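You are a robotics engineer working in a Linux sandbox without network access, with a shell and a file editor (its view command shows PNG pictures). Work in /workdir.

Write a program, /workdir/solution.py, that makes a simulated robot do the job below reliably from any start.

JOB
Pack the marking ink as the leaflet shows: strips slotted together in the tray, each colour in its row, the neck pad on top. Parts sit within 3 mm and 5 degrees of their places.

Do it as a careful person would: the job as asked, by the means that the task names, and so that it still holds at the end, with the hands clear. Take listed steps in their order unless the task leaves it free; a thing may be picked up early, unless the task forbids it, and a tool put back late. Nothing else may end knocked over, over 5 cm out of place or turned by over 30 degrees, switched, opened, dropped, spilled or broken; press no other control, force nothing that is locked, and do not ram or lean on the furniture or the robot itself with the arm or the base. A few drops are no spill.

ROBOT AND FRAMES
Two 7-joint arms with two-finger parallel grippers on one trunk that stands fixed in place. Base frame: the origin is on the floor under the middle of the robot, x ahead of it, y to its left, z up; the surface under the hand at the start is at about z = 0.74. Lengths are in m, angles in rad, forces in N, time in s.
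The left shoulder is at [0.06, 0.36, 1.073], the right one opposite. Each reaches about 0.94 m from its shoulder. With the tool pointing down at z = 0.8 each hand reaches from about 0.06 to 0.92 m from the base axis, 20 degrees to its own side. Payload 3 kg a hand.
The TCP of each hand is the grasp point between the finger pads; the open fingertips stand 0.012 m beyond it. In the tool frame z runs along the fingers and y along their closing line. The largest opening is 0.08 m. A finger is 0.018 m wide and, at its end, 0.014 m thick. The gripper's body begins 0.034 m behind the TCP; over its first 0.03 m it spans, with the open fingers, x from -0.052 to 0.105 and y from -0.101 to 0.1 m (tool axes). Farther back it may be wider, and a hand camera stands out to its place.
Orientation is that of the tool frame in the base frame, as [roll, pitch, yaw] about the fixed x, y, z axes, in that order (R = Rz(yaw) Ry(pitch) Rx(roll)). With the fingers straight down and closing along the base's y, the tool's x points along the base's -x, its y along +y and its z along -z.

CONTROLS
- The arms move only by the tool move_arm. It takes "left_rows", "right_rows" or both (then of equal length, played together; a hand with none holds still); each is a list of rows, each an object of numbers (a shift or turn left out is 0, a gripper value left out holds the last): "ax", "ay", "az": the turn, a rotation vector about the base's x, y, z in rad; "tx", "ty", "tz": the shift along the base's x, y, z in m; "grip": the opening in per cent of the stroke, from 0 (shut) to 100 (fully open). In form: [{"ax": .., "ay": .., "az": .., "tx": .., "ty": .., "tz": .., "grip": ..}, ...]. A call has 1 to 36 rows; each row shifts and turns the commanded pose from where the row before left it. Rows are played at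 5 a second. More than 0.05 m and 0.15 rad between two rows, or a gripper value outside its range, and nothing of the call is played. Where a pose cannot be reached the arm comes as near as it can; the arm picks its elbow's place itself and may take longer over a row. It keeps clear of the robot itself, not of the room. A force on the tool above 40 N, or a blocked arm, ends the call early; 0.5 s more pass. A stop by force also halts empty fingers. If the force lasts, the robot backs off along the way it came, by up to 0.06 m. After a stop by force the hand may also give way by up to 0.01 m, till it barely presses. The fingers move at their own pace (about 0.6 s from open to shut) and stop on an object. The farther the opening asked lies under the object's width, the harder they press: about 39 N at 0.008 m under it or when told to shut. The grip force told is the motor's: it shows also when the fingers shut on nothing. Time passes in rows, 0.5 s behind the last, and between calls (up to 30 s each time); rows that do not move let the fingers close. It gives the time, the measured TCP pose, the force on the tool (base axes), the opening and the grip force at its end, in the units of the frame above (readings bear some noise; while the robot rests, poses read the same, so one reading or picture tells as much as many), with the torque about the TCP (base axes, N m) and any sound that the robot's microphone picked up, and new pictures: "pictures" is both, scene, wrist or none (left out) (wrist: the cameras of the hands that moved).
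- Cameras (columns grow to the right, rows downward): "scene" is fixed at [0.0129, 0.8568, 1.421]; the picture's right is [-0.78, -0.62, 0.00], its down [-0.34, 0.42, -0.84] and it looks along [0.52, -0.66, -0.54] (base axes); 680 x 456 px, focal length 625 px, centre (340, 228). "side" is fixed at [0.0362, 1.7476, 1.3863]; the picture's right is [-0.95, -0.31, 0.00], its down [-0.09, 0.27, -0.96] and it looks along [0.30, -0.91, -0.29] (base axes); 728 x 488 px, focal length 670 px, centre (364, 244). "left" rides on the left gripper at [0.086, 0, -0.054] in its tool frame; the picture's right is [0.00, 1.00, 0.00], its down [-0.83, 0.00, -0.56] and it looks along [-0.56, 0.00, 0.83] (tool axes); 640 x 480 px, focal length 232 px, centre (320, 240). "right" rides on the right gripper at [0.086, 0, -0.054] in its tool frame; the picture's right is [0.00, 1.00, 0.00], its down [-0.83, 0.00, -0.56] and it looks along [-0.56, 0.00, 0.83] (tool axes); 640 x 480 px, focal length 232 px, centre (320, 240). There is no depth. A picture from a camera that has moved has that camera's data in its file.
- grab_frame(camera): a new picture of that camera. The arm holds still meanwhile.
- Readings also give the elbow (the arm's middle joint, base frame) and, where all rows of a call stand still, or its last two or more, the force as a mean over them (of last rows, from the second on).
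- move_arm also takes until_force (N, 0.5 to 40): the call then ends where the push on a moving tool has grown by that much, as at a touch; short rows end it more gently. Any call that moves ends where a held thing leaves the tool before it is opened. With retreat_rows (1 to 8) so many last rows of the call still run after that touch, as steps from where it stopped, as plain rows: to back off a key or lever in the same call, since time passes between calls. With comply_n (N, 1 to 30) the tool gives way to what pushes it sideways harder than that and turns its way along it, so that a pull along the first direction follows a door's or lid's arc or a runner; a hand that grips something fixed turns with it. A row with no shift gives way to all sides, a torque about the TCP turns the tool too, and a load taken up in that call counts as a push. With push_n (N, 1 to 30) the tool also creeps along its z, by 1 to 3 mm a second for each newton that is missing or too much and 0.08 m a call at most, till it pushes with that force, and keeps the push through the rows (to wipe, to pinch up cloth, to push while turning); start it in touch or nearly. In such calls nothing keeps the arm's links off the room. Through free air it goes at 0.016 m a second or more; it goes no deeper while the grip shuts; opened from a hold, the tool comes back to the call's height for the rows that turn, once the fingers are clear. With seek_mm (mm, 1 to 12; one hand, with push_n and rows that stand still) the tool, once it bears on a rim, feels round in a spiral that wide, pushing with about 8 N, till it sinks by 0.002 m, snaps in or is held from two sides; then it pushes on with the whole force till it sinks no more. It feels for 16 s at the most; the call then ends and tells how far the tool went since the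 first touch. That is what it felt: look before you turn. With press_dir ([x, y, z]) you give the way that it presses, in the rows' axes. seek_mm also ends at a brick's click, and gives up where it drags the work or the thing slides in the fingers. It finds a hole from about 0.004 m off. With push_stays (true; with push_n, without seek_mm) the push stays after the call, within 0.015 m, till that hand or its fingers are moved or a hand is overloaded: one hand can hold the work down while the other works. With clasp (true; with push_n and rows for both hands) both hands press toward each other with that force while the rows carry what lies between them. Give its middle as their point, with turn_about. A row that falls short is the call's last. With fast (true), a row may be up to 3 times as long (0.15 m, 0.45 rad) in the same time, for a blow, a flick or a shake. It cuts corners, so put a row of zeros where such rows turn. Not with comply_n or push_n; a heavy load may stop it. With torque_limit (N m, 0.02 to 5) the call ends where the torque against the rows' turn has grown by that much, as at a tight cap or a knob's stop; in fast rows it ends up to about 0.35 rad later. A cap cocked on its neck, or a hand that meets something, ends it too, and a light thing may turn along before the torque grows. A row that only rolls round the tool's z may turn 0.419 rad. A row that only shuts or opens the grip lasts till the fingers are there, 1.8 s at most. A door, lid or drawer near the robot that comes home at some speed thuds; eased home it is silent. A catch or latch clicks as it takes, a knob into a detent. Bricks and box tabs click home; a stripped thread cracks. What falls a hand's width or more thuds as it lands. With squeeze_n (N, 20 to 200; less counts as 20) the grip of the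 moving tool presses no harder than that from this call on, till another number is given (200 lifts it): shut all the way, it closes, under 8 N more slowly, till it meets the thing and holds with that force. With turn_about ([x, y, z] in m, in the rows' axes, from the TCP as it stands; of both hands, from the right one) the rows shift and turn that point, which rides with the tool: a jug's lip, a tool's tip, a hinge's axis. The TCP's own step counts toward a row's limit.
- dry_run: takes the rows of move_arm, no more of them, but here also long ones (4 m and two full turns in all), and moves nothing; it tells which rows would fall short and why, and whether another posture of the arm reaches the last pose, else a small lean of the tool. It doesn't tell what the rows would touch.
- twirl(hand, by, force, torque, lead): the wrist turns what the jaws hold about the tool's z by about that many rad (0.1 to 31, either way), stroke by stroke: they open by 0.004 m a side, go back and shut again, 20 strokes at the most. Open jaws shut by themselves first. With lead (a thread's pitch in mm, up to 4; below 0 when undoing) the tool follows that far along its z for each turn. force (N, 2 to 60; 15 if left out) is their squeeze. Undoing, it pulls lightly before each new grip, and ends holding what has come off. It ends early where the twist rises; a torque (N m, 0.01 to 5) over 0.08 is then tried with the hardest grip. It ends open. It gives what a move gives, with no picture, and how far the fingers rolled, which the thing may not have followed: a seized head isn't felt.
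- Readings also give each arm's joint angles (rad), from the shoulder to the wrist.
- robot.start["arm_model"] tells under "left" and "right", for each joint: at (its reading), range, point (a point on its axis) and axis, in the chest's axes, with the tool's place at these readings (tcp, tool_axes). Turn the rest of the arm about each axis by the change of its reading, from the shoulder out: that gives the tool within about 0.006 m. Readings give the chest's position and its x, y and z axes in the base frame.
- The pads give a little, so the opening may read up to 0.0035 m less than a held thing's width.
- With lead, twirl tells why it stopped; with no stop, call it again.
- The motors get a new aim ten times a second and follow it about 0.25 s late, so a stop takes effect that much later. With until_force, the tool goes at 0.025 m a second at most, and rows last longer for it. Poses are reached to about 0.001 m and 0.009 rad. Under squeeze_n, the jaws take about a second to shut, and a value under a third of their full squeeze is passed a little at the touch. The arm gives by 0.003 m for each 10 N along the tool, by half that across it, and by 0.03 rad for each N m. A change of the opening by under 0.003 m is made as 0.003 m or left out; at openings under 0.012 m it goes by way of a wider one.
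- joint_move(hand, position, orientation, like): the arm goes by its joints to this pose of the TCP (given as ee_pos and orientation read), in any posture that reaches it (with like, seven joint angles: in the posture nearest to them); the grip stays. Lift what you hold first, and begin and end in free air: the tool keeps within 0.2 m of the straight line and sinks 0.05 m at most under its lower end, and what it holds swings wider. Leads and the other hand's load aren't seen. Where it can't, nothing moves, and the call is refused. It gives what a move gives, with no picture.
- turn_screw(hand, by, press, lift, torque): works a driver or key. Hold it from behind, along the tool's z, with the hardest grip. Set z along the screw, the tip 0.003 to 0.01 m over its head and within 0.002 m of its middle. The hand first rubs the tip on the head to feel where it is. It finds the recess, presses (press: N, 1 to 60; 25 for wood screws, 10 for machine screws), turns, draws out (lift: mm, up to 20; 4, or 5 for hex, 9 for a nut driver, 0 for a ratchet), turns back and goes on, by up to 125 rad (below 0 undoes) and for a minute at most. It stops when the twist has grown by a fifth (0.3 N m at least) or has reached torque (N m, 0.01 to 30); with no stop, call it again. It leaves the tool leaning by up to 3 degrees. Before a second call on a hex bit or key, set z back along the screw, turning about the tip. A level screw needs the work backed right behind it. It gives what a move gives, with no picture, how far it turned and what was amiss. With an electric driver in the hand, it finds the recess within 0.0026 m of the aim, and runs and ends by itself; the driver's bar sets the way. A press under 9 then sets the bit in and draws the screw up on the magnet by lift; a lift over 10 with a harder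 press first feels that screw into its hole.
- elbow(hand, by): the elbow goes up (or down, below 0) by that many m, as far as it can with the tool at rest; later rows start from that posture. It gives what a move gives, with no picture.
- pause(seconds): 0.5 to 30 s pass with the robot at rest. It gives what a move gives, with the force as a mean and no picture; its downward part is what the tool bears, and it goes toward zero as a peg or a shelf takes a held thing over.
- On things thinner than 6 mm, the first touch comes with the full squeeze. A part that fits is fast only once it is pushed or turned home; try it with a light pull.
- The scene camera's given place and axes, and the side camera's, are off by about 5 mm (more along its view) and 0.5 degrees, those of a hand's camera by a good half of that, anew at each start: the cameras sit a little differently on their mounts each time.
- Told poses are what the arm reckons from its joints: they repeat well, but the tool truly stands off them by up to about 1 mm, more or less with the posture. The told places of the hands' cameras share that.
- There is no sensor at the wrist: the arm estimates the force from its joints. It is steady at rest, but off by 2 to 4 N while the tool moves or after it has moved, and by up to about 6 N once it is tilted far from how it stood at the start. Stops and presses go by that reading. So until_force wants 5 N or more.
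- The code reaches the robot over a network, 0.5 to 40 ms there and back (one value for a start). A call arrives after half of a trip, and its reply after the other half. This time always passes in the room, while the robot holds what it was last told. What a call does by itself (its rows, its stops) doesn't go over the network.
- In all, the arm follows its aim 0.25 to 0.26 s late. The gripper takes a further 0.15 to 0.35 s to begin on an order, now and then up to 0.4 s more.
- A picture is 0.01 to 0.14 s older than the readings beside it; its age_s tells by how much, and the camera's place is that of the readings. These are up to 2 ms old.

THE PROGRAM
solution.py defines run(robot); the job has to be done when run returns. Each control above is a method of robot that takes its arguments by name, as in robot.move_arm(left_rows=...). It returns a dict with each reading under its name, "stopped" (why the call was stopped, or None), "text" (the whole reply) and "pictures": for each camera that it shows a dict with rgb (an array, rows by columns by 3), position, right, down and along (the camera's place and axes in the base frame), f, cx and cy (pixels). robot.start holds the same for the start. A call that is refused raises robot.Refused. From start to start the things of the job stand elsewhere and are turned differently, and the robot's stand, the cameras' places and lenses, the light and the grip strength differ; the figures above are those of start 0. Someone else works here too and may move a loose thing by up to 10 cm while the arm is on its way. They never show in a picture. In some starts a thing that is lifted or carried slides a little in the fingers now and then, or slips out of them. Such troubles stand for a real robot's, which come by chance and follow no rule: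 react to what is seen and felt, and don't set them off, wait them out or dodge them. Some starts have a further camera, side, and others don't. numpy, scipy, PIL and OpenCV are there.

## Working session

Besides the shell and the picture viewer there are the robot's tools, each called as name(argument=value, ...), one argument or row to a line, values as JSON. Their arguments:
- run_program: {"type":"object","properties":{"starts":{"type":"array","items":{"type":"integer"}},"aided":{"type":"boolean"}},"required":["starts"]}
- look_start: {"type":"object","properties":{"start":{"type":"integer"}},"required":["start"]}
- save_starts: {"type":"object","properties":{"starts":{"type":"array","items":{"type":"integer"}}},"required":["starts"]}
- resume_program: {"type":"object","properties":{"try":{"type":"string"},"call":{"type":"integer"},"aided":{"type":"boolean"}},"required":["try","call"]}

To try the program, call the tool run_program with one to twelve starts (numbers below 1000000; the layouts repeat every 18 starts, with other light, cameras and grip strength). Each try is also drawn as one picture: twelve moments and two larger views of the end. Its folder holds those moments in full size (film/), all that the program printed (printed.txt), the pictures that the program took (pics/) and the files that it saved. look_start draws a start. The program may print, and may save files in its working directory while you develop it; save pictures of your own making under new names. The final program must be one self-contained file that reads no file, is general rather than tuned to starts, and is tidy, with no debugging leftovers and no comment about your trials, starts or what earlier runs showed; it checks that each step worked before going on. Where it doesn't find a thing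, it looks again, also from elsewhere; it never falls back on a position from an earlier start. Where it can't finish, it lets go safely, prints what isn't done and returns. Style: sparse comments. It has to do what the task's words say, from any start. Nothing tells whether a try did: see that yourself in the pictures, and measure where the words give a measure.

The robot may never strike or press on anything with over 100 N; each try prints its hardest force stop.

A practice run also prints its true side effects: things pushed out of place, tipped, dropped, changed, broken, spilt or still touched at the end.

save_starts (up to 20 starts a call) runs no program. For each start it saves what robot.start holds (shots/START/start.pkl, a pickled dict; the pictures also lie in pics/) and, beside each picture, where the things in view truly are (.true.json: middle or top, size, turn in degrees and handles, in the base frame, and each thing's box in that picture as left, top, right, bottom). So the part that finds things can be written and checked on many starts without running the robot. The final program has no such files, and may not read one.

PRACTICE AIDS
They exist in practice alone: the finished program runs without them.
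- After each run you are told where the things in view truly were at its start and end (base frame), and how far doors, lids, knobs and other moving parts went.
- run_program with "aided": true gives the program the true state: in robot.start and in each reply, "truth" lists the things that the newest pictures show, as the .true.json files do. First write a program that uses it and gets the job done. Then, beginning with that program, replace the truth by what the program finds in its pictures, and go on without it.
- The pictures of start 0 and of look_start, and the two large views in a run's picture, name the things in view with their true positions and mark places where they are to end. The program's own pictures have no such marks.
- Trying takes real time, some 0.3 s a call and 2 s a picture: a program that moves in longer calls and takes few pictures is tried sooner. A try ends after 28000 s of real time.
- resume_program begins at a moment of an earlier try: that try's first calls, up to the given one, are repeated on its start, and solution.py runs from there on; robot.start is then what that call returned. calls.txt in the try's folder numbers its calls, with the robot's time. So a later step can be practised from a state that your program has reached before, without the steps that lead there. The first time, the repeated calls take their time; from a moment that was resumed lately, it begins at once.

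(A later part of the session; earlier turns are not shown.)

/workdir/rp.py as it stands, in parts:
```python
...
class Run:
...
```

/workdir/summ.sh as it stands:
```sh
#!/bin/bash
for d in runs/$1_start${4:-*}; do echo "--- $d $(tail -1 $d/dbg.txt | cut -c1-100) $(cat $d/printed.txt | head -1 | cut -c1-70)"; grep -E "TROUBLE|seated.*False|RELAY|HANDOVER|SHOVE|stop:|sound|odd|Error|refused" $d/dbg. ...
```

run_program(
  starts=[209,210,211,212,213,214,215,216,217],
  aided=true,
)

```text
start 209: the program ran to its end; ended at 947 s after 466 calls; force stops 0; side effects: none; picture: runs/024_start209/film.png
truly, at the start (base frame, m): bottle tray middle [0.634, 0.131, 0.775], turned -2.0 degrees; long strip middle [0.53, 0.443, 0.785], turned -89.0 degrees; long strip middle [0.57, 0.444, 0.785], turned -89.0 degrees; short strip middle [0.41, 0.441, 0.785], turned -89.0 degrees; short strip middle [0.45, 0.442, 0.785], turned -89.0 degrees; short strip middle [0.49, 0.443, 0.785], turned -89.0 degrees; black marking ink bottle middle [0.659, -0.027, 0.788], turned 146.0 degrees; black marking ink bottle middle [0.778, -0.21, 0.788], turned -112.0 degrees; black marking ink bottle middle [0.751, -0.06, 0.788], turned 68.0 degrees; blue marking ink bottle middle [0.443, -0.309, 0.788], turned -139.0 degrees; blue marking ink bottle middle [0.366, -0.171, 0.788], turned 86.0 degrees; blue marking ink bottle middle [0.507, -0.206, 0.788], turned 5.0 degrees; red marking ink bottle middle [0.638, -0.239, 0.788], turned -67.0 degrees; red marking ink bottle middle [0.446, -0.154, 0.788], turned -90.0 degrees; red marking ink bottle middle [0.683, -0.163, 0.788], turned 96.0 degrees; green marking ink bottle middle [0.374, -0.287, 0.788], turned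 11.0 degrees
truly, at the end (base frame, m): bottle tray middle [0.636, 0.131, 0.775], turned -2.0 degrees; long strip middle [0.636, 0.108, 0.777], turned -2.0 degrees; long strip middle [0.637, 0.155, 0.777], turned -2.0 degrees; short strip middle [0.684, 0.13, 0.777], turned -92.0 degrees; short strip middle [0.637, 0.131, 0.777], turned -91.0 degrees; short strip middle [0.59, 0.132, 0.777], turned -92.0 degrees; black marking ink bottle middle [0.567, 0.132, 0.792], turned 152.0 degrees; black marking ink bottle middle [0.565, 0.085, 0.792], turned -84.0 degrees; black marking ink bottle middle [0.568, 0.179, 0.792], turned 89.0 degrees; blue marking ink bottle middle [0.613, 0.13, 0.792], turned -24.0 degrees; blue marking ink bottle middle [0.614, 0.177, 0.792], turned 130.0 degrees; blue marking ink bottle middle [0.612, 0.083, 0.792], turned 34.0 degrees; red marking ink bottle middle [0.66, 0.13, 0.792], turned -38.0 degrees; red marking ink bottle middle [0.658, 0.082, 0.792], turned -84.0 degrees; red marking ink bottle middle [0.66, 0.177, 0.792], turned 96.0 degrees; green marking ink bottle middle [0.708, 0.129, 0.792], turned 28.0 degrees

start 210: the program ran to its end; ended at 491 s after 250 calls; force stops 0; side effects: none; picture: runs/024_start210/film.png
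truly, at the start (base frame, m): bottle tray middle [0.645, 0.154, 0.775], turned -124.0 degrees; long strip middle [0.629, 0.393, 0.785], turned -125.0 degrees; long strip middle [0.662, 0.37, 0.785], turned -125.0 degrees; short strip middle [0.531, 0.462, 0.785], turned -125.0 degrees; short strip middle [0.564, 0.439, 0.785], turned -125.0 degrees; short strip middle [0.597, 0.416, 0.785], turned -125.0 degrees; black marking ink bottle middle [0.807, 0.001, 0.788], turned 62.0 degrees; black marking ink bottle middle [0.592, -0.185, 0.788], turned -71.0 degrees; black marking ink bottle middle [0.52, -0.29, 0.788], turned 57.0 degrees; blue marking ink bottle middle [0.765, -0.122, 0.788], turned -18.0 degrees; blue marking ink bottle middle [0.516, -0.074, 0.788], turned -124.0 degrees; blue marking ink bottle middle [0.41, -0.254, 0.788], turned -44.0 degrees; red marking ink bottle middle [0.686, -0.016, 0.788], turned -130.0 degrees; red marking ink bottle middle [0.433, -0.092, 0.788], turned -170.0 degrees; red marking ink bottle middle [0.36, -0.092, 0.788], turned -154.0 degrees; green marking ink bottle middle [0.366, 0.004, 0.788], turned 132.0 degrees
truly, at the end (base frame, m): bottle tray middle [0.646, 0.154, 0.775], turned -124.0 degrees; long strip middle [0.626, 0.167, 0.777], turned -124.0 degrees; long strip middle [0.666, 0.141, 0.777], turned 56.0 degrees; short strip middle [0.62, 0.115, 0.777], turned 146.0 degrees; short strip middle [0.646, 0.154, 0.777], turned 146.0 degrees; short strip middle [0.672, 0.193, 0.777], turned 146.0 degrees; black marking ink bottle middle [0.685, 0.213, 0.792], turned -130.0 degrees; black marking ink bottle middle [0.648, 0.239, 0.792], turned -38.0 degrees; black marking ink bottle middle [0.725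, 0.186, 0.792], turned 97.0 degrees; blue marking ink bottle middle [0.699, 0.148, 0.792], turned 60.0 degrees; blue marking ink bottle middle [0.66, 0.174, 0.792], turned -68.0 degrees; blue marking ink bottle middle [0.621, 0.199, 0.792], turned 27.0 degrees; red marking ink bottle middle [0.594, 0.162, 0.792], turned -119.0 degrees; red marking ink bottle middle [0.633, 0.135, 0.792], turned 164.0 degrees; red marking ink bottle middle [0.672, 0.108, 0.792], turned -83.0 degrees; green marking ink bottle middle [0.568, 0.122, 0.792], turned -165.0 degrees

start 211: the program ran to its end; ended at 557 s after 292 calls; force stops 0; side effects: none; picture: runs/024_start211/film.png
truly, at the start (base frame, m): bottle tray middle [0.673, 0.014, 0.775], turned -96.0 degrees; long strip middle [0.706, 0.28, 0.785], turned -83.0 degrees; long strip middle [0.746, 0.285, 0.785], turned -83.0 degrees; short strip middle [0.587, 0.266, 0.785], turned -83.0 degrees; short strip middle [0.627, 0.271, 0.785], turned -83.0 degrees; short strip middle [0.666, 0.276, 0.785], turned -83.0 degrees; black marking ink bottle middle [0.637, -0.251, 0.788], turned -164.0 degrees; black marking ink bottle middle [0.808, -0.309, 0.788], turned -82.0 degrees; black marking ink bottle middle [0.54, -0.32, 0.788], turned -140.0 degrees; blue marking ink bottle middle [0.703, -0.336, 0.788], turned 57.0 degrees; blue marking ink bottle middle [0.544, -0.432, 0.788], turned 100.0 degrees; blue marking ink bottle middle [0.374, -0.335, 0.788], turned 121.0 degrees; red marking ink bottle middle [0.468, -0.319, 0.788], turned 15.0 degrees; red marking ink bottle middle [0.803, -0.048, 0.788], turned -41.0 degrees; red marking ink bottle middle [0.517, -0.158, 0.788], turned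 23.0 degrees; green marking ink bottle middle [0.433, -0.221, 0.788], turned -43.0 degrees
truly, at the end (base frame, m): bottle tray middle [0.675, 0.013, 0.775], turned -96.0 degrees; long strip middle [0.652, 0.016, 0.777], turned -96.0 degrees; long strip middle [0.699, 0.011, 0.777], turned 84.0 degrees; short strip middle [0.681, 0.06, 0.777], turned -6.0 degrees; short strip middle [0.676, 0.013, 0.777], turned -6.0 degrees; short strip middle [0.671, -0.033, 0.777], turned -6.0 degrees; black marking ink bottle middle [0.684, 0.084, 0.792], turned -132.0 degrees; black marking ink bottle middle [0.73, 0.078, 0.792], turned -58.0 degrees; black marking ink bottle middle [0.637, 0.088, 0.792], turned -109.0 degrees; blue marking ink bottle middle [0.678, 0.037, 0.792], turned 96.0 degrees; blue marking ink bottle middle [0.631, 0.042, 0.792], turned 146.0 degrees; blue marking ink bottle middle [0.725, 0.031, 0.792], turned -5.0 degrees; red marking ink bottle middle [0.673, -0.01, 0.792], turned 47.0 degrees; red marking ink bottle middle [0.72, -0.015, 0.792], turned -39.0 degrees; red marking ink bottle middle [0.626, -0.005, 0.792], turned 39.0 degrees; green marking ink bottle middle [0.715, -0.062, 0.792], turned -27.0 degrees

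start 212: the program ran to its end; ended at 460 s after 248 calls; force stops 0; side effects: none; picture: runs/024_start212/film.png
truly, at the start (base frame, m): bottle tray middle [0.647, 0.095, 0.775], turned 83.0 degrees; long strip middle [0.663, 0.366, 0.785], turned -87.0 degrees; long strip middle [0.703, 0.369, 0.785], turned -87.0 degrees; short strip middle [0.543, 0.359, 0.785], turned -87.0 degrees; short strip middle [0.583, 0.362, 0.785], turned -87.0 degrees; short strip middle [0.623, 0.364, 0.785], turned -87.0 degrees; black marking ink bottle middle [0.555, -0.176, 0.788], turned -156.0 degrees; black marking ink bottle middle [0.45, -0.229, 0.788], turned -115.0 degrees; black marking ink bottle middle [0.778, -0.259, 0.788], turned 143.0 degrees; blue marking ink bottle middle [0.643, -0.171, 0.788], turned 143.0 degrees; blue marking ink bottle middle [0.349, -0.174, 0.788], turned 137.0 degrees; blue marking ink bottle middle [0.459, -0.148, 0.788], turned -112.0 degrees; red marking ink bottle middle [0.688, -0.259, 0.788], turned 69.0 degrees; red marking ink bottle middle [0.793, -0.064, 0.788], turned 26.0 degrees; red marking ink bottle middle [0.519, -0.313, 0.788], turned 58.0 degrees; green marking ink bottle middle [0.633, -0.05, 0.788], turned -169.0 degrees
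truly, at the end (base frame, m): bottle tray middle [0.65, 0.094, 0.775], turned 82.0 degrees; long strip middle [0.627, 0.098, 0.777], turned -98.0 degrees; long strip middle [0.674, 0.091, 0.777], turned -98.0 degrees; short strip middle [0.657, 0.141, 0.777], turned -8.0 degrees; short strip middle [0.65, 0.094, 0.777], turned -8.0 degrees; short strip middle [0.643, 0.049, 0.777], turned 172.0 degrees; black marking ink bottle middle [0.706, 0.157, 0.792], turned -126.0 degrees; black marking ink bottle middle [0.661, 0.164, 0.792], turned -71.0 degrees; black marking ink bottle middle [0.615, 0.171, 0.792], turned 172.0 degrees; blue marking ink bottle middle [0.654, 0.118, 0.792], turned 165.0 degrees; blue marking ink bottle middle [0.701, 0.11, 0.792], turned 144.0 degrees; blue marking ink bottle middle [0.608, 0.124, 0.792], turned -97.0 degrees; red marking ink bottle middle [0.602, 0.076, 0.792], turned 99.0 degrees; red marking ink bottle middle [0.695, 0.064, 0.792], turned 41.0 degrees; red marking ink bottle middle [0.648, 0.071, 0.792], turned 88.0 degrees; green marking ink bottle middle [0.64, 0.024, 0.792], turned -161.0 degrees

start 213: the program ran to its end; ended at 689 s after 340 calls; force stops 0; side effects: none; picture: runs/024_start213/film.png
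truly, at the start (base frame, m): bottle tray middle [0.677, 0.136, 0.775], turned -178.0 degrees; long strip middle [0.656, 0.351, 0.785], turned -90.0 degrees; long strip middle [0.696, 0.351, 0.785], turned -90.0 degrees; short strip middle [0.536, 0.352, 0.785], turned -90.0 degrees; short strip middle [0.576, 0.351, 0.785], turned -90.0 degrees; short strip middle [0.616, 0.351, 0.785], turned -90.0 degrees; black marking ink bottle middle [0.824, -0.131, 0.788], turned 9.0 degrees; black marking ink bottle middle [0.66, -0.163, 0.788], turned -24.0 degrees; black marking ink bottle middle [0.719, -0.235, 0.788], turned -169.0 degrees; blue marking ink bottle middle [0.636, -0.071, 0.788], turned 86.0 degrees; blue marking ink bottle middle [0.821, -0.207, 0.788], turned -5.0 degrees; blue marking ink bottle middle [0.597, -0.382, 0.788], turned -20.0 degrees; red marking ink bottle middle [0.685, -0.359, 0.788], turned -62.0 degrees; red marking ink bottle middle [0.622, 0.001, 0.788], turned -103.0 degrees; red marking ink bottle middle [0.531, -0.247, 0.788], turned -144.0 degrees; green marking ink bottle middle [0.446, -0.106, 0.788], turned -14.0 degrees
truly, at the end (base frame, m): bottle tray middle [0.679, 0.135, 0.775], turned -178.0 degrees; long strip middle [0.679, 0.158, 0.777], turned 2.0 degrees; long strip middle [0.68, 0.111, 0.777], turned 2.0 degrees; short strip middle [0.633, 0.133, 0.777], turned -89.0 degrees; short strip middle [0.679, 0.134, 0.777], turned -88.0 degrees; short strip middle [0.726, 0.135, 0.777], turned -88.0 degrees; black marking ink bottle middle [0.751, 0.137, 0.792], turned -144.0 degrees; black marking ink bottle middle [0.748, 0.184, 0.792], turned 1.0 degrees; black marking ink bottle middle [0.751, 0.089, 0.792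], turned 20.0 degrees; blue marking ink bottle middle [0.703, 0.135, 0.792], turned 102.0 degrees; blue marking ink bottle middle [0.701, 0.182, 0.792], turned 49.0 degrees; blue marking ink bottle middle [0.705, 0.088, 0.792], turned 28.0 degrees; red marking ink bottle middle [0.657, 0.087, 0.792], turned -23.0 degrees; red marking ink bottle middle [0.655, 0.181, 0.792], turned -87.0 degrees; red marking ink bottle middle [0.656, 0.134, 0.792], turned -113.0 degrees; green marking ink bottle middle [0.609, 0.132, 0.792], turned 3.0 degrees

start 214: the program ran to its end; ended at 439 s after 245 calls; force stops 0; side effects: none; picture: runs/024_start214/film.png
truly, at the start (base frame, m): bottle tray middle [0.648, -0.021, 0.775], turned -91.0 degrees; long strip middle [0.711, 0.324, 0.785], turned -69.0 degrees; long strip middle [0.749, 0.339, 0.785], turned -69.0 degrees; short strip middle [0.6, 0.28, 0.785], turned -69.0 degrees; short strip middle [0.637, 0.295, 0.785], turned -69.0 degrees; short strip middle [0.674, 0.309, 0.785], turned -69.0 degrees; black marking ink bottle middle [0.873, -0.199, 0.788], turned 76.0 degrees; black marking ink bottle middle [0.554, -0.271, 0.788], turned 98.0 degrees; black marking ink bottle middle [0.756, -0.419, 0.788], turned 171.0 degrees; blue marking ink bottle middle [0.643, -0.345, 0.788], turned -60.0 degrees; blue marking ink bottle middle [0.568, -0.338, 0.788], turned 49.0 degrees; blue marking ink bottle middle [0.505, -0.176, 0.788], turned -135.0 degrees; red marking ink bottle middle [0.801, -0.215, 0.788], turned 172.0 degrees; red marking ink bottle middle [0.733, -0.224, 0.788], turned -145.0 degrees; red marking ink bottle middle [0.465, -0.379, 0.788], turned 38.0 degrees;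 green marking ink bottle middle [0.438, -0.313, 0.788], turned 89.0 degrees
truly, at the end (base frame, m): bottle tray middle [0.652, -0.021, 0.775], turned -91.0 degrees; long strip middle [0.628, -0.02, 0.777], turned -91.0 degrees; long strip middle [0.675, -0.02, 0.777], turned -91.0 degrees; short strip middle [0.652, 0.027, 0.777], turned 0.0 degrees; short strip middle [0.652, -0.02, 0.777], turned -1.0 degrees; short strip middle [0.652, -0.067, 0.777], turned -1.0 degrees; black marking ink bottle middle [0.699, 0.05, 0.792], turned 46.0 degrees; black marking ink bottle middle [0.651, 0.05, 0.792], turned 128.0 degrees; black marking ink bottle middle [0.606, 0.051, 0.792], turned -145.0 degrees; blue marking ink bottle middle [0.652, 0.003, 0.792], turned -15.0 degrees; blue marking ink bottle middle [0.699, 0.002, 0.792], turned 93.0 degrees; blue marking ink bottle middle [0.605, 0.004, 0.792], turned -113.0 degrees; red marking ink bottle middle [0.699, -0.044, 0.792], turned -151.0 degrees; red marking ink bottle middle [0.652, -0.044, 0.792], turned -115.0 degrees; red marking ink bottle middle [0.606, -0.045, 0.792], turned 83.0 degrees; green marking ink bottle middle [0.604, -0.09, 0.792], turned 126.0 degrees

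start 215: the program ran to its end; ended at 496 s after 248 calls; force stops 0; side effects: none; picture: runs/024_start215/film.png
truly, at the start (base frame, m): bottle tray middle [0.66, 0.214, 0.775], turned -91.0 degrees; long strip middle [0.601, 0.436, 0.785], turned -100.0 degrees; long strip middle [0.641, 0.429, 0.785], turned -100.0 degrees; short strip middle [0.483, 0.456, 0.785], turned -100.0 degrees; short strip middle [0.522, 0.45, 0.785], turned -100.0 degrees; short strip middle [0.562, 0.443, 0.785], turned -100.0 degrees; black marking ink bottle middle [0.705, -0.111, 0.788], turned 89.0 degrees; black marking ink bottle middle [0.404, -0.297, 0.788], turned 150.0 degrees; black marking ink bottle middle [0.791, -0.009, 0.788], turned 154.0 degrees; blue marking ink bottle middle [0.634, -0.189, 0.788], turned -92.0 degrees; blue marking ink bottle middle [0.75, 0.061, 0.788], turned -58.0 degrees; blue marking ink bottle middle [0.372, -0.044, 0.788], turned 69.0 degrees; red marking ink bottle middle [0.768, -0.154, 0.788], turned -76.0 degrees; red marking ink bottle middle [0.671, 0.021, 0.788], turned -108.0 degrees; red marking ink bottle middle [0.465, -0.185, 0.788], turned -64.0 degrees; green marking ink bottle middle [0.383, -0.21, 0.788], turned 67.0 degrees
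truly, at the end (base frame, m): bottle tray middle [0.662, 0.214, 0.775], turned -91.0 degrees; long strip middle [0.639, 0.214, 0.777], turned 89.0 degrees; long strip middle [0.686, 0.214, 0.777], turned 89.0 degrees; short strip middle [0.663, 0.261, 0.777], turned 179.0 degrees; short strip middle [0.663, 0.214, 0.777], turned 179.0 degrees; short strip middle [0.662, 0.167, 0.777], turned 179.0 degrees; black marking ink bottle middle [0.663, 0.284, 0.792], turned 126.0 degrees; black marking ink bottle middle [0.617, 0.285, 0.792], turned -150.0 degrees; black marking ink bottle middle [0.711, 0.284, 0.792], turned -34.0 degrees; blue marking ink bottle middle [0.71, 0.237, 0.792], turned -92.0 degrees; blue marking ink bottle middle [0.664, 0.237, 0.792], turned -81.0 degrees; blue marking ink bottle middle [0.615, 0.237, 0.792], turned 76.0 degrees; red marking ink bottle middle [0.71, 0.189, 0.792], turned 29.0 degrees; red marking ink bottle middle [0.662, 0.19, 0.792], turned -124.0 degrees; red marking ink bottle middle [0.616, 0.19, 0.792], turned -58.0 degrees; green marking ink bottle middle [0.661, 0.142, 0.792], turned 81.0 degrees

start 216: the program ran to its end; ended at 529 s after 260 calls; force stops 0; side effects: none; picture: runs/024_start216/film.png
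truly, at the start (base frame, m): bottle tray middle [0.623, 0.145, 0.775], turned 7.0 degrees; long strip middle [0.591, 0.471, 0.785], turned -93.0 degrees; long strip middle [0.631, 0.469, 0.785], turned -93.0 degrees; short strip middle [0.471, 0.478, 0.785], turned -93.0 degrees; short strip middle [0.511, 0.476, 0.785], turned -93.0 degrees; short strip middle [0.551, 0.473, 0.785], turned -93.0 degrees; black marking ink bottle middle [0.359, -0.192, 0.788], turned 108.0 degrees; black marking ink bottle middle [0.641, -0.145, 0.788], turned 147.0 degrees; black marking ink bottle middle [0.541, -0.025, 0.788], turned 42.0 degrees; blue marking ink bottle middle [0.56, -0.262, 0.788], turned 59.0 degrees; blue marking ink bottle middle [0.434, -0.04, 0.788], turned 154.0 degrees; blue marking ink bottle middle [0.755, -0.304, 0.788], turned 13.0 degrees; red marking ink bottle middle [0.347, -0.057, 0.788], turned -23.0 degrees; red marking ink bottle middle [0.818, -0.098, 0.788], turned 54.0 degrees; red marking ink bottle middle [0.562, -0.11, 0.788], turned -119.0 degrees; green marking ink bottle middle [0.69, -0.242, 0.788], turned -178.0 degrees
truly, at the end (base frame, m): bottle tray middle [0.624, 0.145, 0.775], turned 6.0 degrees; long strip middle [0.621, 0.168, 0.777], turned -174.0 degrees; long strip middle [0.627, 0.121, 0.777], turned -174.0 degrees; short strip middle [0.578, 0.139, 0.777], turned 97.0 degrees; short strip middle [0.624, 0.145, 0.777], turned 96.0 degrees; short strip middle [0.671, 0.15, 0.777], turned 97.0 degrees; black marking ink bottle middle [0.699, 0.106, 0.792], turned 145.0 degrees; black marking ink bottle middle [0.695, 0.152, 0.792], turned 131.0 degrees; black marking ink bottle middle [0.69, 0.199, 0.792],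 turned 63.0 degrees; blue marking ink bottle middle [0.642, 0.193, 0.792], turned 73.0 degrees; blue marking ink bottle middle [0.652, 0.101, 0.792], turned 175.0 degrees; blue marking ink bottle middle [0.648, 0.148, 0.792], turned 58.0 degrees; red marking ink bottle middle [0.606, 0.095, 0.792], turned 6.0 degrees; red marking ink bottle middle [0.601, 0.143, 0.792], turned 83.0 degrees; red marking ink bottle middle [0.595, 0.189, 0.792], turned -91.0 degrees; green marking ink bottle middle [0.549, 0.183, 0.792], turned -134.0 degrees

start 217: the program ran to its end; ended at 523 s after 279 calls; force stops 0; side effects: none; picture: runs/024_start217/film.png
truly, at the start (base frame, m): bottle tray middle [0.534, 0.176, 0.775], turned 109.0 degrees; long strip middle [0.485, 0.413, 0.785], turned -99.0 degrees; long strip middle [0.524, 0.407, 0.785], turned -99.0 degrees; short strip middle [0.366, 0.432, 0.785], turned -99.0 degrees; short strip middle [0.406, 0.426, 0.785], turned -99.0 degrees; short strip middle [0.445, 0.419, 0.785], turned -99.0 degrees; black marking ink bottle middle [0.497, -0.114, 0.788], turned -147.0 degrees; black marking ink bottle middle [0.653, -0.106, 0.788], turned -15.0 degrees; black marking ink bottle middle [0.758, -0.188, 0.788], turned -43.0 degrees; blue marking ink bottle middle [0.641, -0.32, 0.788], turned -115.0 degrees; blue marking ink bottle middle [0.357, -0.202, 0.788], turned -44.0 degrees; blue marking ink bottle middle [0.508, -0.214, 0.788], turned -109.0 degrees; red marking ink bottle middle [0.251, -0.143, 0.788], turned -19.0 degrees; red marking ink bottle middle [0.496, -0.021, 0.788], turned -143.0 degrees; red marking ink bottle middle [0.346, -0.101, 0.788], turned -117.0 degrees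; green marking ink bottle middle [0.569, -0.064, 0.788], turned 81.0 degrees
truly, at the end (base frame, m): bottle tray middle [0.537, 0.176, 0.775], turned 109.0 degrees; long strip middle [0.515, 0.169, 0.777], turned 109.0 degrees; long strip middle [0.56, 0.185, 0.777], turned 109.0 degrees; short strip middle [0.553, 0.133, 0.777], turned -161.0 degrees; short strip middle [0.537, 0.177, 0.777], turned -161.0 degrees; short strip middle [0.523, 0.221, 0.777], turned -161.0 degrees; black marking ink bottle middle [0.56, 0.257, 0.792], turned -114.0 degrees; black marking ink bottle middle [0.471, 0.227, 0.792], turned 4.0 degrees; black marking ink bottle middle [0.515, 0.243, 0.792], turned -2.0 degrees; blue marking ink bottle middle [0.53, 0.198, 0.792], turned -59.0 degrees; blue marking ink bottle middle [0.575, 0.213, 0.792], turned -11.0 degrees; blue marking ink bottle middle [0.486, 0.182, 0.792], turned -60.0 degrees; red marking ink bottle middle [0.501, 0.138, 0.792], turned 22.0 degrees; red marking ink bottle middle [0.591, 0.168, 0.792], turned -132.0 degrees; red marking ink bottle middle [0.545, 0.153, 0.792], turned -83.0 degrees; green marking ink bottle middle [0.56, 0.108, 0.792], turned 92.0 degrees
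```

```bash
cd /workdir && ./summ.sh 024 130 14 2>&1 | grep -v "stop:" | head -70; grep "seated neck" runs/024*/dbg.txt | cut -c10-120; cat runs/024*/printed.txt | head
```

```text
--- runs/024_start209 END 466 946.7 
!! 123 228.7 put stopped in row 10 right hand: the held thing left the tool; the commanded pose is now the measured one
151 281s [blue  [0.475 0.02 0.76] 39.0 90] seen blu0.477,0.020!z0.760,t89,h128
185 363s RELAY 0.7400,-0.0550,0.7400,22.5
185 363s make_room RELAY room for blu0.477,0.020!z0.760,t89,h128
!! 191 379.3 hand_over the blue bottle cant be passed to the other hand
218 431s [blue  [0.29 -0.501 1.107] -64.0 78] seen 
!! 219 439.7 hand_over the blue bottle cant be passed to the other hand
224 456s [blue  [0.291 -0.5 1.107] -63.0 78] seen 
!! 225 460.1 hand_over the blue bottle cant be passed to the other hand
230 473s lay_down RELAY laid down at [ 0.365 -0.025]
258 524s [blue  [0.34 -0.056 0.76] -40.0 89] seen blu0.341,-0.056!z0.760,t89,h47
270 562s RELAY 0.4850,-0.0250,0.7400,-15.0
--- runs/024_start210 END 250 490.7 
--- runs/024_start211 END 292 557.1 
!! 45 80.6 put stopped in row 7 left hand: the held thing left the tool; the commanded pose is now the measured one
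70 131s [long  [0.714 0.139 0.828] -92.0 35] seen lon0.714,0.139!z0.829,t35,h82
!! 255 494.7 put stopped in row 4 right hand: the held thing left the tool; the commanded pose is now the measured one
262 510s [] seen  pad 0.5099,0.0504,0.7400,84.0
--- runs/024_start212 END 248 460.3 
--- runs/024_start213 END 340 689.3 
!! 112 212.0 put stopped in row 6 right hand: the held thing left the tool; the commanded pose is now the measured one
132 261s [black [0.723 -0.002 0.76] 71.0 90] seen bla0.723,-0.002!z0.760,t88,h161
143 291s RELAY 0.4100,0.2600,0.7400,-15.0
143 291s make_room RELAY room for bla0.723,-0.002!z0.760,t88,h161
155 316s RELAY 0.6500,-0.2200,0.7400,15.0
155 316s make_room RELAY room for bla0.723,-0.002!z0.760,t88,h161
176 368s HO right s0.24 c0.44 h88 cost 4.6 true [0.7 -0.9 -0.1] tilt 132
191 399s HO left s0.22 c0.63 h103 cost 0.3 true [0.1 0.3 0.7] tilt 57
197 410s RELAY 0.6350,-0.0550,0.7400,165.0
--- runs/024_start214 END 245 439.4 
--- runs/024_start215 END 248 495.6 
--- runs/024_start216 END 260 529.2 
--- runs/024_start217 END 279 523.2 
!! 228 422.1 step the arm fell short
235 447s [] seen 
start209/dbg.txt:465 942s seated neck pad True [0.6 0.1 70.0 0.0 0.0 -2.5] s0.65 c0.00 h559
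start210/dbg.txt:249 486s seated neck pad True [0.1 -0.0 70.0 0.0 0.0 -0.8] s0.71 c0.00 h617
start211/dbg.txt:291 552s seated neck pad True [-0.3 0.0 70.0 0.0 0.0 -6.3] s0.75 c0.00 h576
start212/dbg.txt:247 456s seated neck pad True [-0.6 -0.5 70.0 0.0 0.0 3.9] s0.70 c0.00 h535
start213/dbg.txt:339 685s seated neck pad True [0.8 1.3 70.0 0.0 0.0 -0.1] s0.57 c0.00 h435
start214/dbg.txt:244 435s seated neck pad True [0.3 1.5 70.0 0.0 0.0 -9.2] s0.64 c0.00 h511
start215/dbg.txt:247 491s seated neck pad True [0.1 -0.5 70.0 0.0 0.0 1.5] s0.65 c0.00 h571
start216/dbg.txt:259 525s seated neck pad True [0.4 0.5 70.0 0.0 0.0 -1.6] s0.67 c0.00 h577
start217/dbg.txt:278 519s seated neck pad True [0.4 0.3 70.0 0.0 0.0 -4.3] s0.55 c0.00 h479
```

```bash
cd /workdir && grep -n "" runs/024_start209/dbg.txt | awk -F: '{print $2}' | awk '$1>=185 && $1<=232 || $1=="!!"' | cut -c1-170 | head -40; echo; grep -B4 -A3 "fell short" runs/024_start217/dbg.txt | cut -c1-200; grep -B4 -A3 "fell short" runs/023_start202/dbg.txt | cut -c1-200
```

```text
!! TROUBLE 123 228.7 put stopped in row 10 (right hand)
185 363s set_down RELAY (0.7400,-0.0550,0.7400,22.5)
185 363s make_room RELAY room for blu0.477,0.020!z0.760,t89,h128
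186 363s choose == right blue bottle grasp 1.35 lean -0.21/-0.21 roll -0.13 pick 0.476 put 0.000
187 370s refresh blue bottle (0.5063,-0.0168,0.7592,128.7) s0.98 c0.00 h86 d0.4
188 375s feel 0.0 F[0.1, -0.9, 1.0]
189 377s feel 0.0 F[0.3, 0.0, 1.2]
!! TROUBLE 191 379.3 hand_over the blue bottle can't be passed to the other hand
196 397s locate tray (0.6368,0.1311,0.7400,-1.6) s0.89 c0.00 h649
196 397s locate leaflet (0.7796,0.1939,0.7400,2.8) s0.90 c0.02 h178
196 397s locate strip rack (0.4949,0.4432,0.7400,-88.5) s0.92 c0.01 h441
196 397s locate neck pad (0.4330,0.2240,0.7400,98.4) s0.86 c0.00 h1009
196 397s take_stock False 
218 431s locate tray (0.6371,0.1307,0.7400,-1.5) s0.84 c0.00 h2033
218 431s locate leaflet (0.7795,0.1944,0.7400,2.3) s0.74 c0.02 h330
218 431s locate strip rack (0.4952,0.4434,0.7400,-88.6) s0.92 c0.01 h1150
218 431s locate neck pad (0.4330,0.2233,0.7400,98.6) s0.86 c0.00 h4729
218 431s take_stock True 
218 431s survey odd
!! TROUBLE 219 439.7 hand_over the blue bottle can't be passed to the other hand
224 456s locate tray (0.6372,0.1309,0.7400,-1.7) s0.80 c0.01 h286
224 456s locate leaflet (0.7801,0.1954,0.7400,1.7) s0.89 c0.02 h132
224 456s locate strip rack (0.4954,0.4437,0.7400,-88.6) s0.70 c0.01 h383
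224 456s locate neck pad (0.4333,0.2241,0.7400,98.6) s0.68 c0.01 h736
224 456s take_stock True 
224 456s survey odd
!! TROUBLE 225 460.1 hand_over the blue bottle can't be passed to the other hand
228 471s feel 0.0 F[0.3, 1.3, -0.4]
230 473s lay_down RELAY laid down at [ 0.365 -0.025]
!! TROUBLE 299 612.2 put stopped in row 8 (right hand)
!! TROUBLE 415 847.8 step stopped in row 4 (left hand)

224 410s refresh tray (0.5393,0.1759,0.7400,-71.1) s0.75 c0.00 h144 d0.3
224 410s seated green bottle True
226 414s choose == left green bottle grasp 0.00 lean -0.00/-0.00 roll 0.00 pick 0.606 put 0.508
227 421s refresh green bottle (0.3150,-0.2843,0.7400,0.0) s0.98 c0.00 h41 d1.1
!! TROUBLE 228 422.1 step the arm fell short
233 441s settle UNWOUND
235 447s locate tray (0.5377,0.1760,0.7400,-71.2) s0.73 c0.00 h339
235 447s locate leaflet (0.6633,0.1148,0.7400,-7.2) s0.91 c0.02 h128
217 401s refresh tray (0.5614,-0.0450,0.7400,-83.2) s0.84 c0.01 h192 d0.2
217 401s seated green bottle True
219 405s choose == left green bottle grasp 0.00 lean -0.00/-0.00 roll 0.00 pick 0.570 put 0.641
220 411s refresh green bottle (0.3057,-0.2485,0.7400,0.0) s1.00 c0.00 h39 d0.7
!! TROUBLE 221 413.0 step the arm fell short
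225 428s settle UNWOUND
227 433s locate tray (0.5613,-0.0448,0.7400,-83.2) s0.80 c0.01 h607
227 433s locate leaflet (0.7396,-0.0736,0.7400,-4.9) s0.79 c0.03 h177
```

```bash
cd /workdir && cat src/d_hand.py; sed -n 283,310p src/f_job.py
```

```text
# ---------------------------------------------------------------- the hands

def hand_boxes(opening):
    """Middles and half sizes of boxes round the hand in the tool frame: its body, the jaws' gap and the fingers."""
    boxes = [((-.052, -.101, -.064), (.105, .101, -.034)), ((-.07, -.11, -.3), (.12, .11, -.064)),
             ((-.009, -opening / 2, -.034), (.009, opening / 2, .007))]
    for side in (-1, 1):
        for thick, back, tip in ((.014, -.012, .012), (.02, -.024, -.012), (.03, -.034, -.024)):
            boxes.append(((-.009, side * opening / 2, back), (.009, side * (opening / 2 + thick), tip)))
    boxes = np.array(boxes)
    return boxes.mean(1), abs(boxes[:, 1] - boxes[:, 0]) / 2


def clearance(T, opening, points):
    """Least distance between the hand at T and the points or the table, up to 0.03."""
    middle, half = hand_boxes(opening)
    least = np.min(apply(T, middle)[:, 2] - half @ abs(T[2, :3])) - TABLE
    points = (points - T[:3, 3]) @ T[:3, :3]
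    points = points[np.all(abs(points - (.025, 0, -.14)) < (.13, .145, .19), 1)]
    least = min(least, .03)
    if len(points):
        out = abs(points - middle[:, None]) - half[:, None]
        least = min(least, np.min(np.linalg.norm(np.maximum(out, 0), axis=2) + np.minimum(out.max(2), 0)))
    return least


def hand_points(opening):
    middle, half = hand_boxes(opening)
    return np.vstack([m + grid(*(np.linspace(-a, a, int(a / .012) + 2) for a in h)) for m, h in zip(middle, half)])


def room_for(first, second, gap=.012):
    """Whether two hands can hold one thing by these grasps."""
    return first.T[:3, 2] @ second.T[:3, 2] > -.6 and all(
        clearance(moved(a.T, dz=2), a.wide, apply(moved(b.T, dz=2), hand_points(b.wide))) > gap
        for a, b in ((first, second), (second, first)))


class Hand:
    def __init__(self, robot, name):
        self.robot, self.name = robot, name
        self.side = 1 if name == "left" else -1
        self.shoulder = np.array([.06, .36 * self.side, 1.073])
        self.rest = tool((.33, .5 * self.side, 1.12))
        self.mount = Mount()
        self.reply = robot.start
        self.aim = self.T
        self.load = self.grasp = None
        self.shunned = []

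    @property
    def T(self):
        T = frame(self.reply[self.name + "_ee_pos"])
        T[:3, :3] = Rotation.from_euler("xyz", self.reply[self.name + "_orientation"]).as_matrix()
        return T

    @property
    def opening(self):
        return self.reply[self.name + "_grip_width"]

    @property
    def holding(self):
        return self.load is not None and max(self.grasp.width - .0035, .001) < self.opening < self.grasp.width + .002

    @property
    def bulk(self):
        load = [apply(inverse(self.grasp.T), self.load.bulk)] if self.load else []
        return apply(self.aim, np.vstack([hand_points(self.opening)] + load))

    def bearing(self, position):
        return np.arctan2(position[1] - self.shoulder[1], position[0] - self.shoulder[0])

    def coordinates(self, T):
        """The inverse of posed, with the yaw unwrapped about the middle of the last joint's range."""
        tilt = unit(np.cross((0, 0, -1), T[:3, 2])) * np.arccos(np.clip(-T[2, 2], -1, 1))
        middle = self.bearing(T[:3, 3]) - self.side * np.pi / 4
        return np.r_[T[:3, 3], tilt[:2], middle + wrap(heading(frame(turn=-tilt) @ T @ DOWN) - middle)]

    def wrist(self, T):
        """The way from the shoulder to the wrist's centre."""
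        z = T[:3, 2]
        out = T[:3, 3] - .207 * z - self.shoulder
        across = out - (out @ z) * z
        return out - .088 * across / max(np.linalg.norm(across), 1e-6)

    def stretch(self, T):
        return np.linalg.norm(self.wrist(T))

    def bend(self, T):
        """The angle by which the fingers point lower than the forearm, with the elbow up."""
        (x, y, z), stretch = self.wrist(T), self.stretch(T)
        forearm = np.arcsin(z / stretch) - np.arccos(min((.0476 + stretch ** 2) / (.7856 * stretch), 1)) - .21
        return wrap(forearm - np.arctan2(T[2, 2], T[:2, 2] @ (x, y) / np.hypot(x, y)))

    def strain(self, T):
        """How awkward the pose is for the arm; inf if it is out of reach. Poses that led to trouble count extra."""
        stretch = self.stretch(T)
        turn = wrap(heading(T @ DOWN) - self.bearing(T[:3, 3]) + self.side * np.pi / 4)
        if stretch > .711 or abs(turn) > 2.65 or T[2, 2] > -.17:
            return np.inf
        tried = sum(np.hypot(*(T - S)[:2, 3]) < .07 and abs(T - S)[:3, :3].max() < .3 for S in self.shunned)
        return (1.5 * ramp(stretch, .66, .711) ** 2 + ramp(stretch, .27, .17) + ramp(abs(turn), 2.1, 2.65)
                + 3 * ramp(self.bend(T), -.25, -.55) + .08 * abs(turn - self.side * np.pi / 4) + 4 * abs(T[2, 1])
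                + .5 * max(tried - 1, 0))

    def between(self, A, B, shift=.04, turn=.13):
        a, b = self.coordinates(A), self.coordinates(B)
        count = int(max(np.linalg.norm((b - a)[:3]) / shift, np.linalg.norm((b - a)[3:]) * 1.2 / turn)) + 1
        return [posed(c) for c in np.linspace(a, b, count + 1)[1:]]

    @staticmethod
    def rows(poses):
        keys = ("tx", "ty", "tz", "ax", "ay", "az")
        return [dict(zip(keys, map(float, np.r_[B[:3, 3] - A[:3, 3], twist(B @ inverse(A))[3:]])))
                for A, B in zip(poses, poses[1:])]

    def reaches(self, goals):
        poses = [self.aim]
        for goal in goals:
            poses += self.between(poses[-1], goal, .4, .8)
        try:
            return "every row is in reach" in self.robot.dry_run(**{self.name + "_rows": self.rows(poses)})["text"]
        except self.robot.Refused:
            return False

    def send(self, rows, **options):
        try:
            self.reply = self.robot.move_arm(**{self.name + "_rows": rows}, **options)
        except self.robot.Refused as refusal:
            raise Trouble(f"a move was refused ({refusal})") from None

    def is_at(self, goal):
        off = twist(inverse(goal) @ self.T)
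        return np.linalg.norm(off[:3]) < .004 and np.linalg.norm(off[3:]) < .03

    def go(self, *goals, opening=None, look=False, exact=True):
        """Move through free air, halting for a row at each goal."""
        poses = [self.aim]
        for goal in goals:
            poses += self.between(poses[-1], goal) + [goal]
        rows = self.rows(poses)
        if opening is not None:
            rows[max(len(rows) - 5, 0)]["grip"] = opening / .0008
        for first in range(0, len(rows), 36):
            last = look and first + 36 >= len(rows)
            self.send(rows[first:first + 36], **({"pictures": "wrist"} if last else {}))
            if self.reply["stopped"]:
                self.aim = self.T
                raise Trouble(self.reply["stopped"])
        if self.is_at(goals[-1]):
            off = .7 * twist(inverse(goals[-1]) @ self.T)
            self.aim = goals[-1] @ frame(off[:3], off[3:])
        else:
            self.aim = self.T
            if exact:
                raise Trouble("the arm fell short")
        return self.view() if look else None

    def settle(self):
        """Go to rest in the first posture, if the joints have wound up on the way there."""
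        joints = self.name + "_joint angles"
        if not self.is_at(self.rest) or not self.load and max(map(abs, self.reply[joints][0:5:4])) > 1.5:
            with contextlib.suppress(self.robot.Refused):
                self.reply = self.robot.joint_move(
                    hand=self.name, position=self.rest[:3, 3].tolist(), like=self.robot.start[joints],
                    orientation=Rotation.from_matrix(self.rest[:3, :3]).as_euler("xyz").tolist())
                self.aim = self.T
        if apart(self.aim, self.rest) > .05:
            raise Trouble("the arm can't go to rest")

    def feel(self, goal, force=8, look=False):
        """Move straight and slowly till something is touched; gives the distance that was left."""
        start, way = self.aim[:3, 3], goal[:3, 3] - self.aim[:3, 3]
        rows = self.rows([self.aim] + self.between(self.aim, goal) + [goal])
        self.send(rows, until_force=force, **({"pictures": "wrist"} if look else {}))
        if not self.reply["stopped"] and apart(goal, self.T) < .008:
            self.aim = goal
            return 0.0
        if "row's line" not in (self.reply["stopped"] or ""):
            self.aim = self.T
            raise Trouble(self.reply["stopped"] or "the arm fell short")
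        left = way * (1 - (self.T[:3, 3] - start) @ way / (way @ way))
        self.aim = moved(goal, *-left)
        return np.linalg.norm(left)

    def push(self, start, way):
        """Come down beside a thing and push it along that way."""
        self.go(moved(start, dz=.04))
        if self.feel(start) == 0:
            self.feel(moved(start, *way))
            self.go(moved(self.aim, *-.005 * unit(way)))

    def wipe(self, touch, way):
        """Come down on what lies at about this pose and draw it along that way under a light push."""
        self.go(moved(touch, dz=.025))
        self.feel(moved(touch, dz=-.012), force=6)
        self.send(self.rows([self.aim] + self.between(self.aim, moved(self.aim, *way), .008)), push_n=7)
        self.aim = self.T

    def grip(self, opening, **options):
        self.send([{"grip": opening / .0008}], **options)

    def seize(self, thing, grasp, pose):
        """Close the fingers, which stand at about this pose of the grasp; a card's edges get the least squeeze."""
        self.grip(0, squeeze_n=20 if grasp.use == "lift" else 200)
        off = twist(inverse(pose) @ self.T) * (1, 0, 1, 0, 1, 0)
        self.load, self.grasp = thing, grasp._replace(T=grasp.T @ frame(off[:3], off[3:]))
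        if not self.holding:
            self.load = None
            raise Trouble(f"the fingers did not close on the {thing.name}")

    def view(self):
        pictures = self.reply.get("pictures") or {}
        if self.name not in pictures or self.reply is self.robot.start:
            pictures = self.robot.grab_frame(camera=self.name)["pictures"]
        return View(pictures[self.name], self.mount, self.T, self.opening)

    def unmasked(self, view):
        """The view without what the load hides."""
        if not self.load:
            return view
        return view.behind([apply(view.tool @ inverse(self.grasp.T), part) for part in self.load.parts])


        views.append(self.move(taker, backed(pose, .06), opening=opening, look=True))
        model = copy.copy(thing)
        if thing.tint == "card":
            model.astray = True
        swung = [giver.T @ frame(turn=(0, angle, 0)) @ inverse(giver.grasp.T) for angle in np.linspace(-.6, .6, 7)]
        match = max((fit(model, views, T, (.005, .002, .005, .1, .15, .05), giver.T, (24, 16, 10, 6, 3, 2, 2))
                     for T in swung), key=lambda match: match.merit)
        if not (giver.holding and match.good):
            raise Trouble(f"the {thing.name} does not show in the fingers")
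        giver.grasp, pose = giver.grasp._replace(T=inverse(match.T) @ giver.T), match.T @ grasp.T
        if not room_for(giver.grasp, grasp, .004):
            return
        taker.go(backed(pose, .03))
        if taker.feel(pose) > .002:
            raise Trouble(f"something is in the way at the {thing.name}")
        taker.seize(thing, grasp, pose)
        self.active, giver.load = giver, None
        giver.grip(min(giver.grasp.wide + .008, .08))
        giver.go(backed(giver.aim, .06))
        self.make_way(taker)

    def check_grasp(self, hand, view):
        """Measure how the load now sits in the fingers."""
        thing, T = hand.load, view.tool @ inverse(hand.grasp.T)
        if not hand.holding:
            raise Trouble(f"the {thing.name} has left the hand")
        if isinstance(thing, Strip):
            view = view.behind([other.body for other in self.bench.things()])
```

```bash
cd /workdir && sed -n '/class Bottle/,/^class Pad/p' src/b_things.py | head -90; python - <<'E'
from rp import *
r=Run('024_start209')
for n in range(186,193):
    l=r.log[n]
    print(n, l[0] if isinstance(l,(tuple,list)) else list(l.keys())[:8])
E
sed -n '186,194p' runs/024_start209/calls.txt | cut -c1-250
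```

```text
class Bottle(Thing):
    entry, room, yaws = STRIP_HEIGHT, .035, [0.0]
    turns = np.radians(np.arange(0, 360, 7.5))
    parts = [lathe([(.019, 0), (.02, .002), (.02, .052), (.0185, .058), (.015, .0625), (.0095, .0655)]),
             lathe([(.0095, .065), (.0095, .078)]), lathe([(.012, .077), (.012, BOTTLE_HEIGHT)])]
    hull = lathe([(.02, 0), (.02, .018), (.02, .036), (.02, .055), (.012, .08), (.012, BOTTLE_HEIGHT)], 12)
    # By the cap, or last by the body. The steep leans are for far bottles and for those that lie.
    grasps = [Grasp(backed(tool((0, 0, .088), 0, lean), .005 * (abs(lean) > 1.3)), 2 * abs(lean), .024, .038, .032)
              for lean in (0, .12, -.15, -.3, -.42, -.6, .6, -.8, .8, 1, -1.2, 1.2, -1.35, 1.35, -1.57, 1.57)]
    grasps += [Grasp(backed(tool((0, 0, z), 0, lean), .005), 2 * abs(lean), .04, .054, .048, "stand")
               for z, lean in ((.035, -1.57), (.035, 1.57), (.012, -2), (.012, -2.3))]

    def __init__(self, ink, T=None):
        self.T, self.tint, self.name = T, ink, ink + " bottle"
        self.marks = [(ink, lathe([(.007, .095)], 6), 1), (ink, lathe([(.013, .055)], 6), 1),
                      (ink, lathe([(.024, .095)], 10), -.8), (ink, lathe([(.032, .055)], 10), -.7)]

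    @property
    def upright(self):
        return self.T is None or self.T[2, 2] > .99

    @property
    def slack(self):
        return .05, .05, 0, 0, 0, 0 if self.upright else .5

    @property
    def astray(self):
        return not self.upright or self.T is not None and self.T[2, 3] > TABLE + .002

    def lying(self):
        axis = self.T[:3, 2]
        along, across = unit(axis * (1, 1, 0)), unit(np.cross(axis, (0, 0, 1)))
        drawn = [] if self.upright else [along, -along]
        pushed = [across, -across] if self.middle[2] < TABLE + .024 else []
        return unit((0, 0, 1) - axis[2] * axis), .02, apply(self.T, grid([0], [0], (.02, .04))), drawn, pushed

    def judged(self, points, eye):
        """The pale label hides the outline of the body, and from above that of the foot too."""
        return (points[:, 2] > .048) | (points[:, 2] < .004) & (np.hypot(*eye[:2]) > .47 * eye[2])


def tipped(tilt, height):
    """The pose of a bottle that is tilted by that angle, with its shoulder at that height over the origin."""
    return frame((0, 0, height), (0, tilt, 0)) @ frame((0, 0, -.055))


class FallenBottle(Bottle):
    """What the search looks for when a bottle no longer stands on the table."""
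    yaws = np.radians(np.arange(0, 360, 15))
    lies = [tipped(np.radians(tilt), height) for tilt, height in (
        (90, .02), (90, .045), (90, .09), (90, .12), (65, .045), (65, .095), (30, .065), (30, .11),
        (0, .065), (0, .125))]

    def __init__(self, ink, lie):
        super().__init__(ink)
        self.lie = lie
        self.marks = [(name, apply(lie, grid([0], ys, zs)), weight) for name, ys, zs, weight in (
            (ink, [0], (.06, .07, .08, .09), 1), (ink, (-.012, .012), [.052], .8), (ink, [0], [.115], -.4),
            (ink, (-.024, .024), (.075, .09), -.8), ("bare", (-.01, .01), (.003, .02, .035), -.4))]


def on_sheet(us, vs):
    """Points of the leaflet, which leans back by 30 degrees; u to its reader's right, v up the slant."""
    return np.array([(v * .5, -u, v * .866) for u in us for v in vs])


class Leaflet(Thing):
    """Known by its 'from above' panel, whose middle is at u = 0."""
    name, tint = "leaflet", "print"
    yaws = np.radians(np.arange(-60, 61, 4))
    turns = (0,)
    rows = [on_sheet([u], (.0305, .0525, .0745)) for u in (-.033, -.011, .011, .033)]
    parts = [on_sheet((-.045, .045), (.019, .087))]
    marks = [("ink", np.vstack(rows), 1.5), ("card", on_sheet((-.022, 0, .022), (.0415, .0635)), .7),
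             ("print", on_sheet((-.04, -.02, 0, .02, .04), (.024, .082)), .5),
             ("print", on_sheet((-.053, .053), (.0305, .0525, .0745)), -1),
             ("print", on_sheet((-.03, 0, .03), (.011, .095)), -1)]
    hull = on_sheet(np.linspace(-.315, .113, 36), np.linspace(0, .31, 28))


class Place:
    """Where a part belongs, in the tray's frame."""

    def __init__(self, name, at):
        self.name, self.at, self.part = name, at, None


186 dry_run
187 move_arm
188 move_arm
189 move_arm
190 move_arm
191 move_arm
192 move_arm
186 364.2 s dry_run
187 370.4 s move_arm
188 374.8 s move_arm
189 376.8 s move_arm
190 377.9 s move_arm
191 379.3 s move_arm
192 386.6 s move_arm
193 388.9 s move_arm
194 392.3 s move_arm
```

```bash
cd /workdir && cat rp.py | head -60; cat offl.py | head -50; sed -n 1,47p src/z_debug.py
```

```text
import pickle,cv2,numpy as np,re
from core import *
from mont import mont
from t10 import draw
def read(d):
    out=[]
    with open(f'runs/{d}/log.pkl','rb') as f:
        while True:
            try: out.append(pickle.load(f))
            except EOFError: break
    return out
def decode(r):
    if isinstance(r,dict) and r.get('pictures'):
        r=dict(r); r['pictures']={k:{**p,'rgb':cv2.imdecode(p['rgb'],1)} for k,p in r['pictures'].items()}
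    return r
class Run:
    def __init__(s,d):
        s.d=d; s.log=read(d); s.txt=open(f'runs/{d}/dbg.txt').read(); s.M={'left':Mount(),'right':Mount()}
        for h,v,sw in re.findall(r'calibrate (\w+) \[(.*)\] (\S+)',s.txt):
            x=np.array(list(map(float,v.split())))/1000; s.M[h].T=frame(x[:3],x[3:]); s.M[h].swell=float(sw)
    def hand(s,n):
        name,kw,r=s.log[n]; return kw.get('camera') or ('left' if 'left_rows' in kw else 'right')
    def view(s,n,h=None):
        h=h or s.hand(n); pic=decode(s.log[n][2])['pictures'][h]
        while not isinstance(s.log[n][2],dict) or h+'_ee_pos' not in s.log[n][2]: n-=1
        r=s.log[n][2]; T=frame(r[h+'_ee_pos']); T[:3,:3]=Rotation.from_euler('xyz',r[h+'_orientation']).as_matrix()
        return View(pic,s.M[h],T,r[h+'_grip_width'])
    def pics(s,a,b): return [n for n in range(a,min(b,len(s.log))) if isinstance(s.log[n][2],dict) and s.log[n][2].get('pictures')]
    def truth(s,n,name=''):
        while not (isinstance(s.log[n][2],dict) and s.log[n][2].get('truth')): n-=1
        return [t for t in s.log[n][2]['truth'] if name in t['name']]
def img(v,t=''):
    im=np.clip(np.maximum(v.rgb[...,::-1],0)**.8*210,0,255).astype(np.uint8).copy(); cv2.putText(im,str(t),(5,470),0,.7,(0,255,255),2); return im
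if __name__=='__main__':
    import sys
    R=Run(sys.argv[1]); ns=R.pics(int(sys.argv[2]),int(sys.argv[3])+1)
    mont([img(R.view(n),n) for n in ns],min(3,len(ns)),'v/a.png')
from eps import *
import time
_start=Run('013_start31').log[0][2]
class Rob:
    start=_start
    class Refused(Exception): pass
def job_for(B):
    j=Job(Rob()); j.bench=B; j.survey=lambda s:None
    for h in j.hands:
        h.aim=h.rest; h.reaches=lambda goals:True
        def go(*goals,h=h,**k): h.aim=goals[-1]
        h.go=go; h.wipe=lambda start,way,j=j,h=h:setattr(j,'wiped',(h.name,start,way))
    return j
LAY=pickle.load(open('layouts.pkl','rb'))
def strays():
    seen=[]
    for d,a,B in pickle.load(open('strays.pkl','rb')):
        for st in B.strays:
            if st.merit<3.5 and '013' in d or any(dd==d and np.linalg.norm(st.middle-m)<.01 for dd,m in seen): continue
            seen.append((d,st.middle)); C=copy.deepcopy(B); C.scattered=[t for t in C.scattered if not t.astray]+[st]
            C.worktop=LAY[int(d.split('start')[1])%18].worktop
            yield d,a,C,st
if __name__=='__main__':
  for d,a,B,st in strays():
    j=job_for(B); t0=time.time(); p=j.choose([st]); r=''
    if p: r='%s %s cost %.1f'%(p.hand.name,p.grasp.use,p.grasp.cost)
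    else: r='DRAG %s'%(j.drag(st,0) or j.drag(st,.4) and "dirty")
    print(d[-2:],a,st.name[0],st.middle.round(3),'n%.0f'%np.degrees(np.arccos(abs(st.T[2,1]))),'tray' if B.tray.covers(st.middle) else '',r,'%.0fs'%(time.time()-t0))


# ==== development only ====
import pickle as _pickle, traceback as _tb, time as _time
_TXT = [None]
def _say(*a):
    print(*a, file=_TXT[0], flush=True)
def _p(T):
    return 'None' if T is None else '(%.4f,%.4f,%.4f,%.1f)' % (*T[:3, 3], np.degrees(heading(T)))
class _Rec:
    def __init__(s, robot):
        s.robot, s.start, s.Refused = robot, robot.start, robot.Refused
        s.f = open('log.pkl', 'wb'); s.n = 0; s.clock = 0; s.truth = robot.start.get('truth')
        s.dump('start', {}, robot.start)
    def dump(s, name, kw, r):
        if isinstance(r, dict):
            r = dict(r)
            if r.get('pictures'):
                r['pictures'] = {k: {**p, 'rgb': cv2.imencode('.png', np.asarray(p['rgb']), [cv2.IMWRITE_PNG_COMPRESSION, 1])[1]} for k, p in r['pictures'].items()}
        _pickle.dump((name, kw, r), s.f); s.f.flush()
    def __getattr__(s, name):
        def call(**kw):
            s.n += 1; s.last = name
            try:
                r = getattr(s.robot, name)(**kw)
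            except s.Refused as e:
                s.dump(name, kw, str(e)); _say('   refused', name, str(e)[:200]); raise
            s.dump(name, kw, r); s.clock = r.get('clock', s.clock); s.truth = r.get('truth') or s.truth
            if name == 'dry_run' and 'every row is in reach' not in r['text']: _say('   dry:', r['text'][:200])
            if r.get('stopped') and "row's line" not in r['stopped']: _say('   stop:', s.n, s.clock, r['stopped'][:100])
            for w in ('thud', 'click', 'crack'):
                if w in r.get('text', ''): _say('   sound', s.n, w)
            return r
        return call
def _wrap(cls, name, show):
    f = getattr(cls, name)
    def g(self, *a, **k):
        try:
            r = f(self, *a, **k)
        except Trouble as e:
            if not getattr(e, 'told', 0): _say('!! TROUBLE', _R[0].n, _R[0].clock, name, e); e.told = 1
            raise
        t = show(self, r, *a, **k)
        if t: _say('%d %.0fs %s %s' % (_R[0].n, _R[0].clock, name, t))
        return r
    setattr(cls, name, g)
_R = [None]
```

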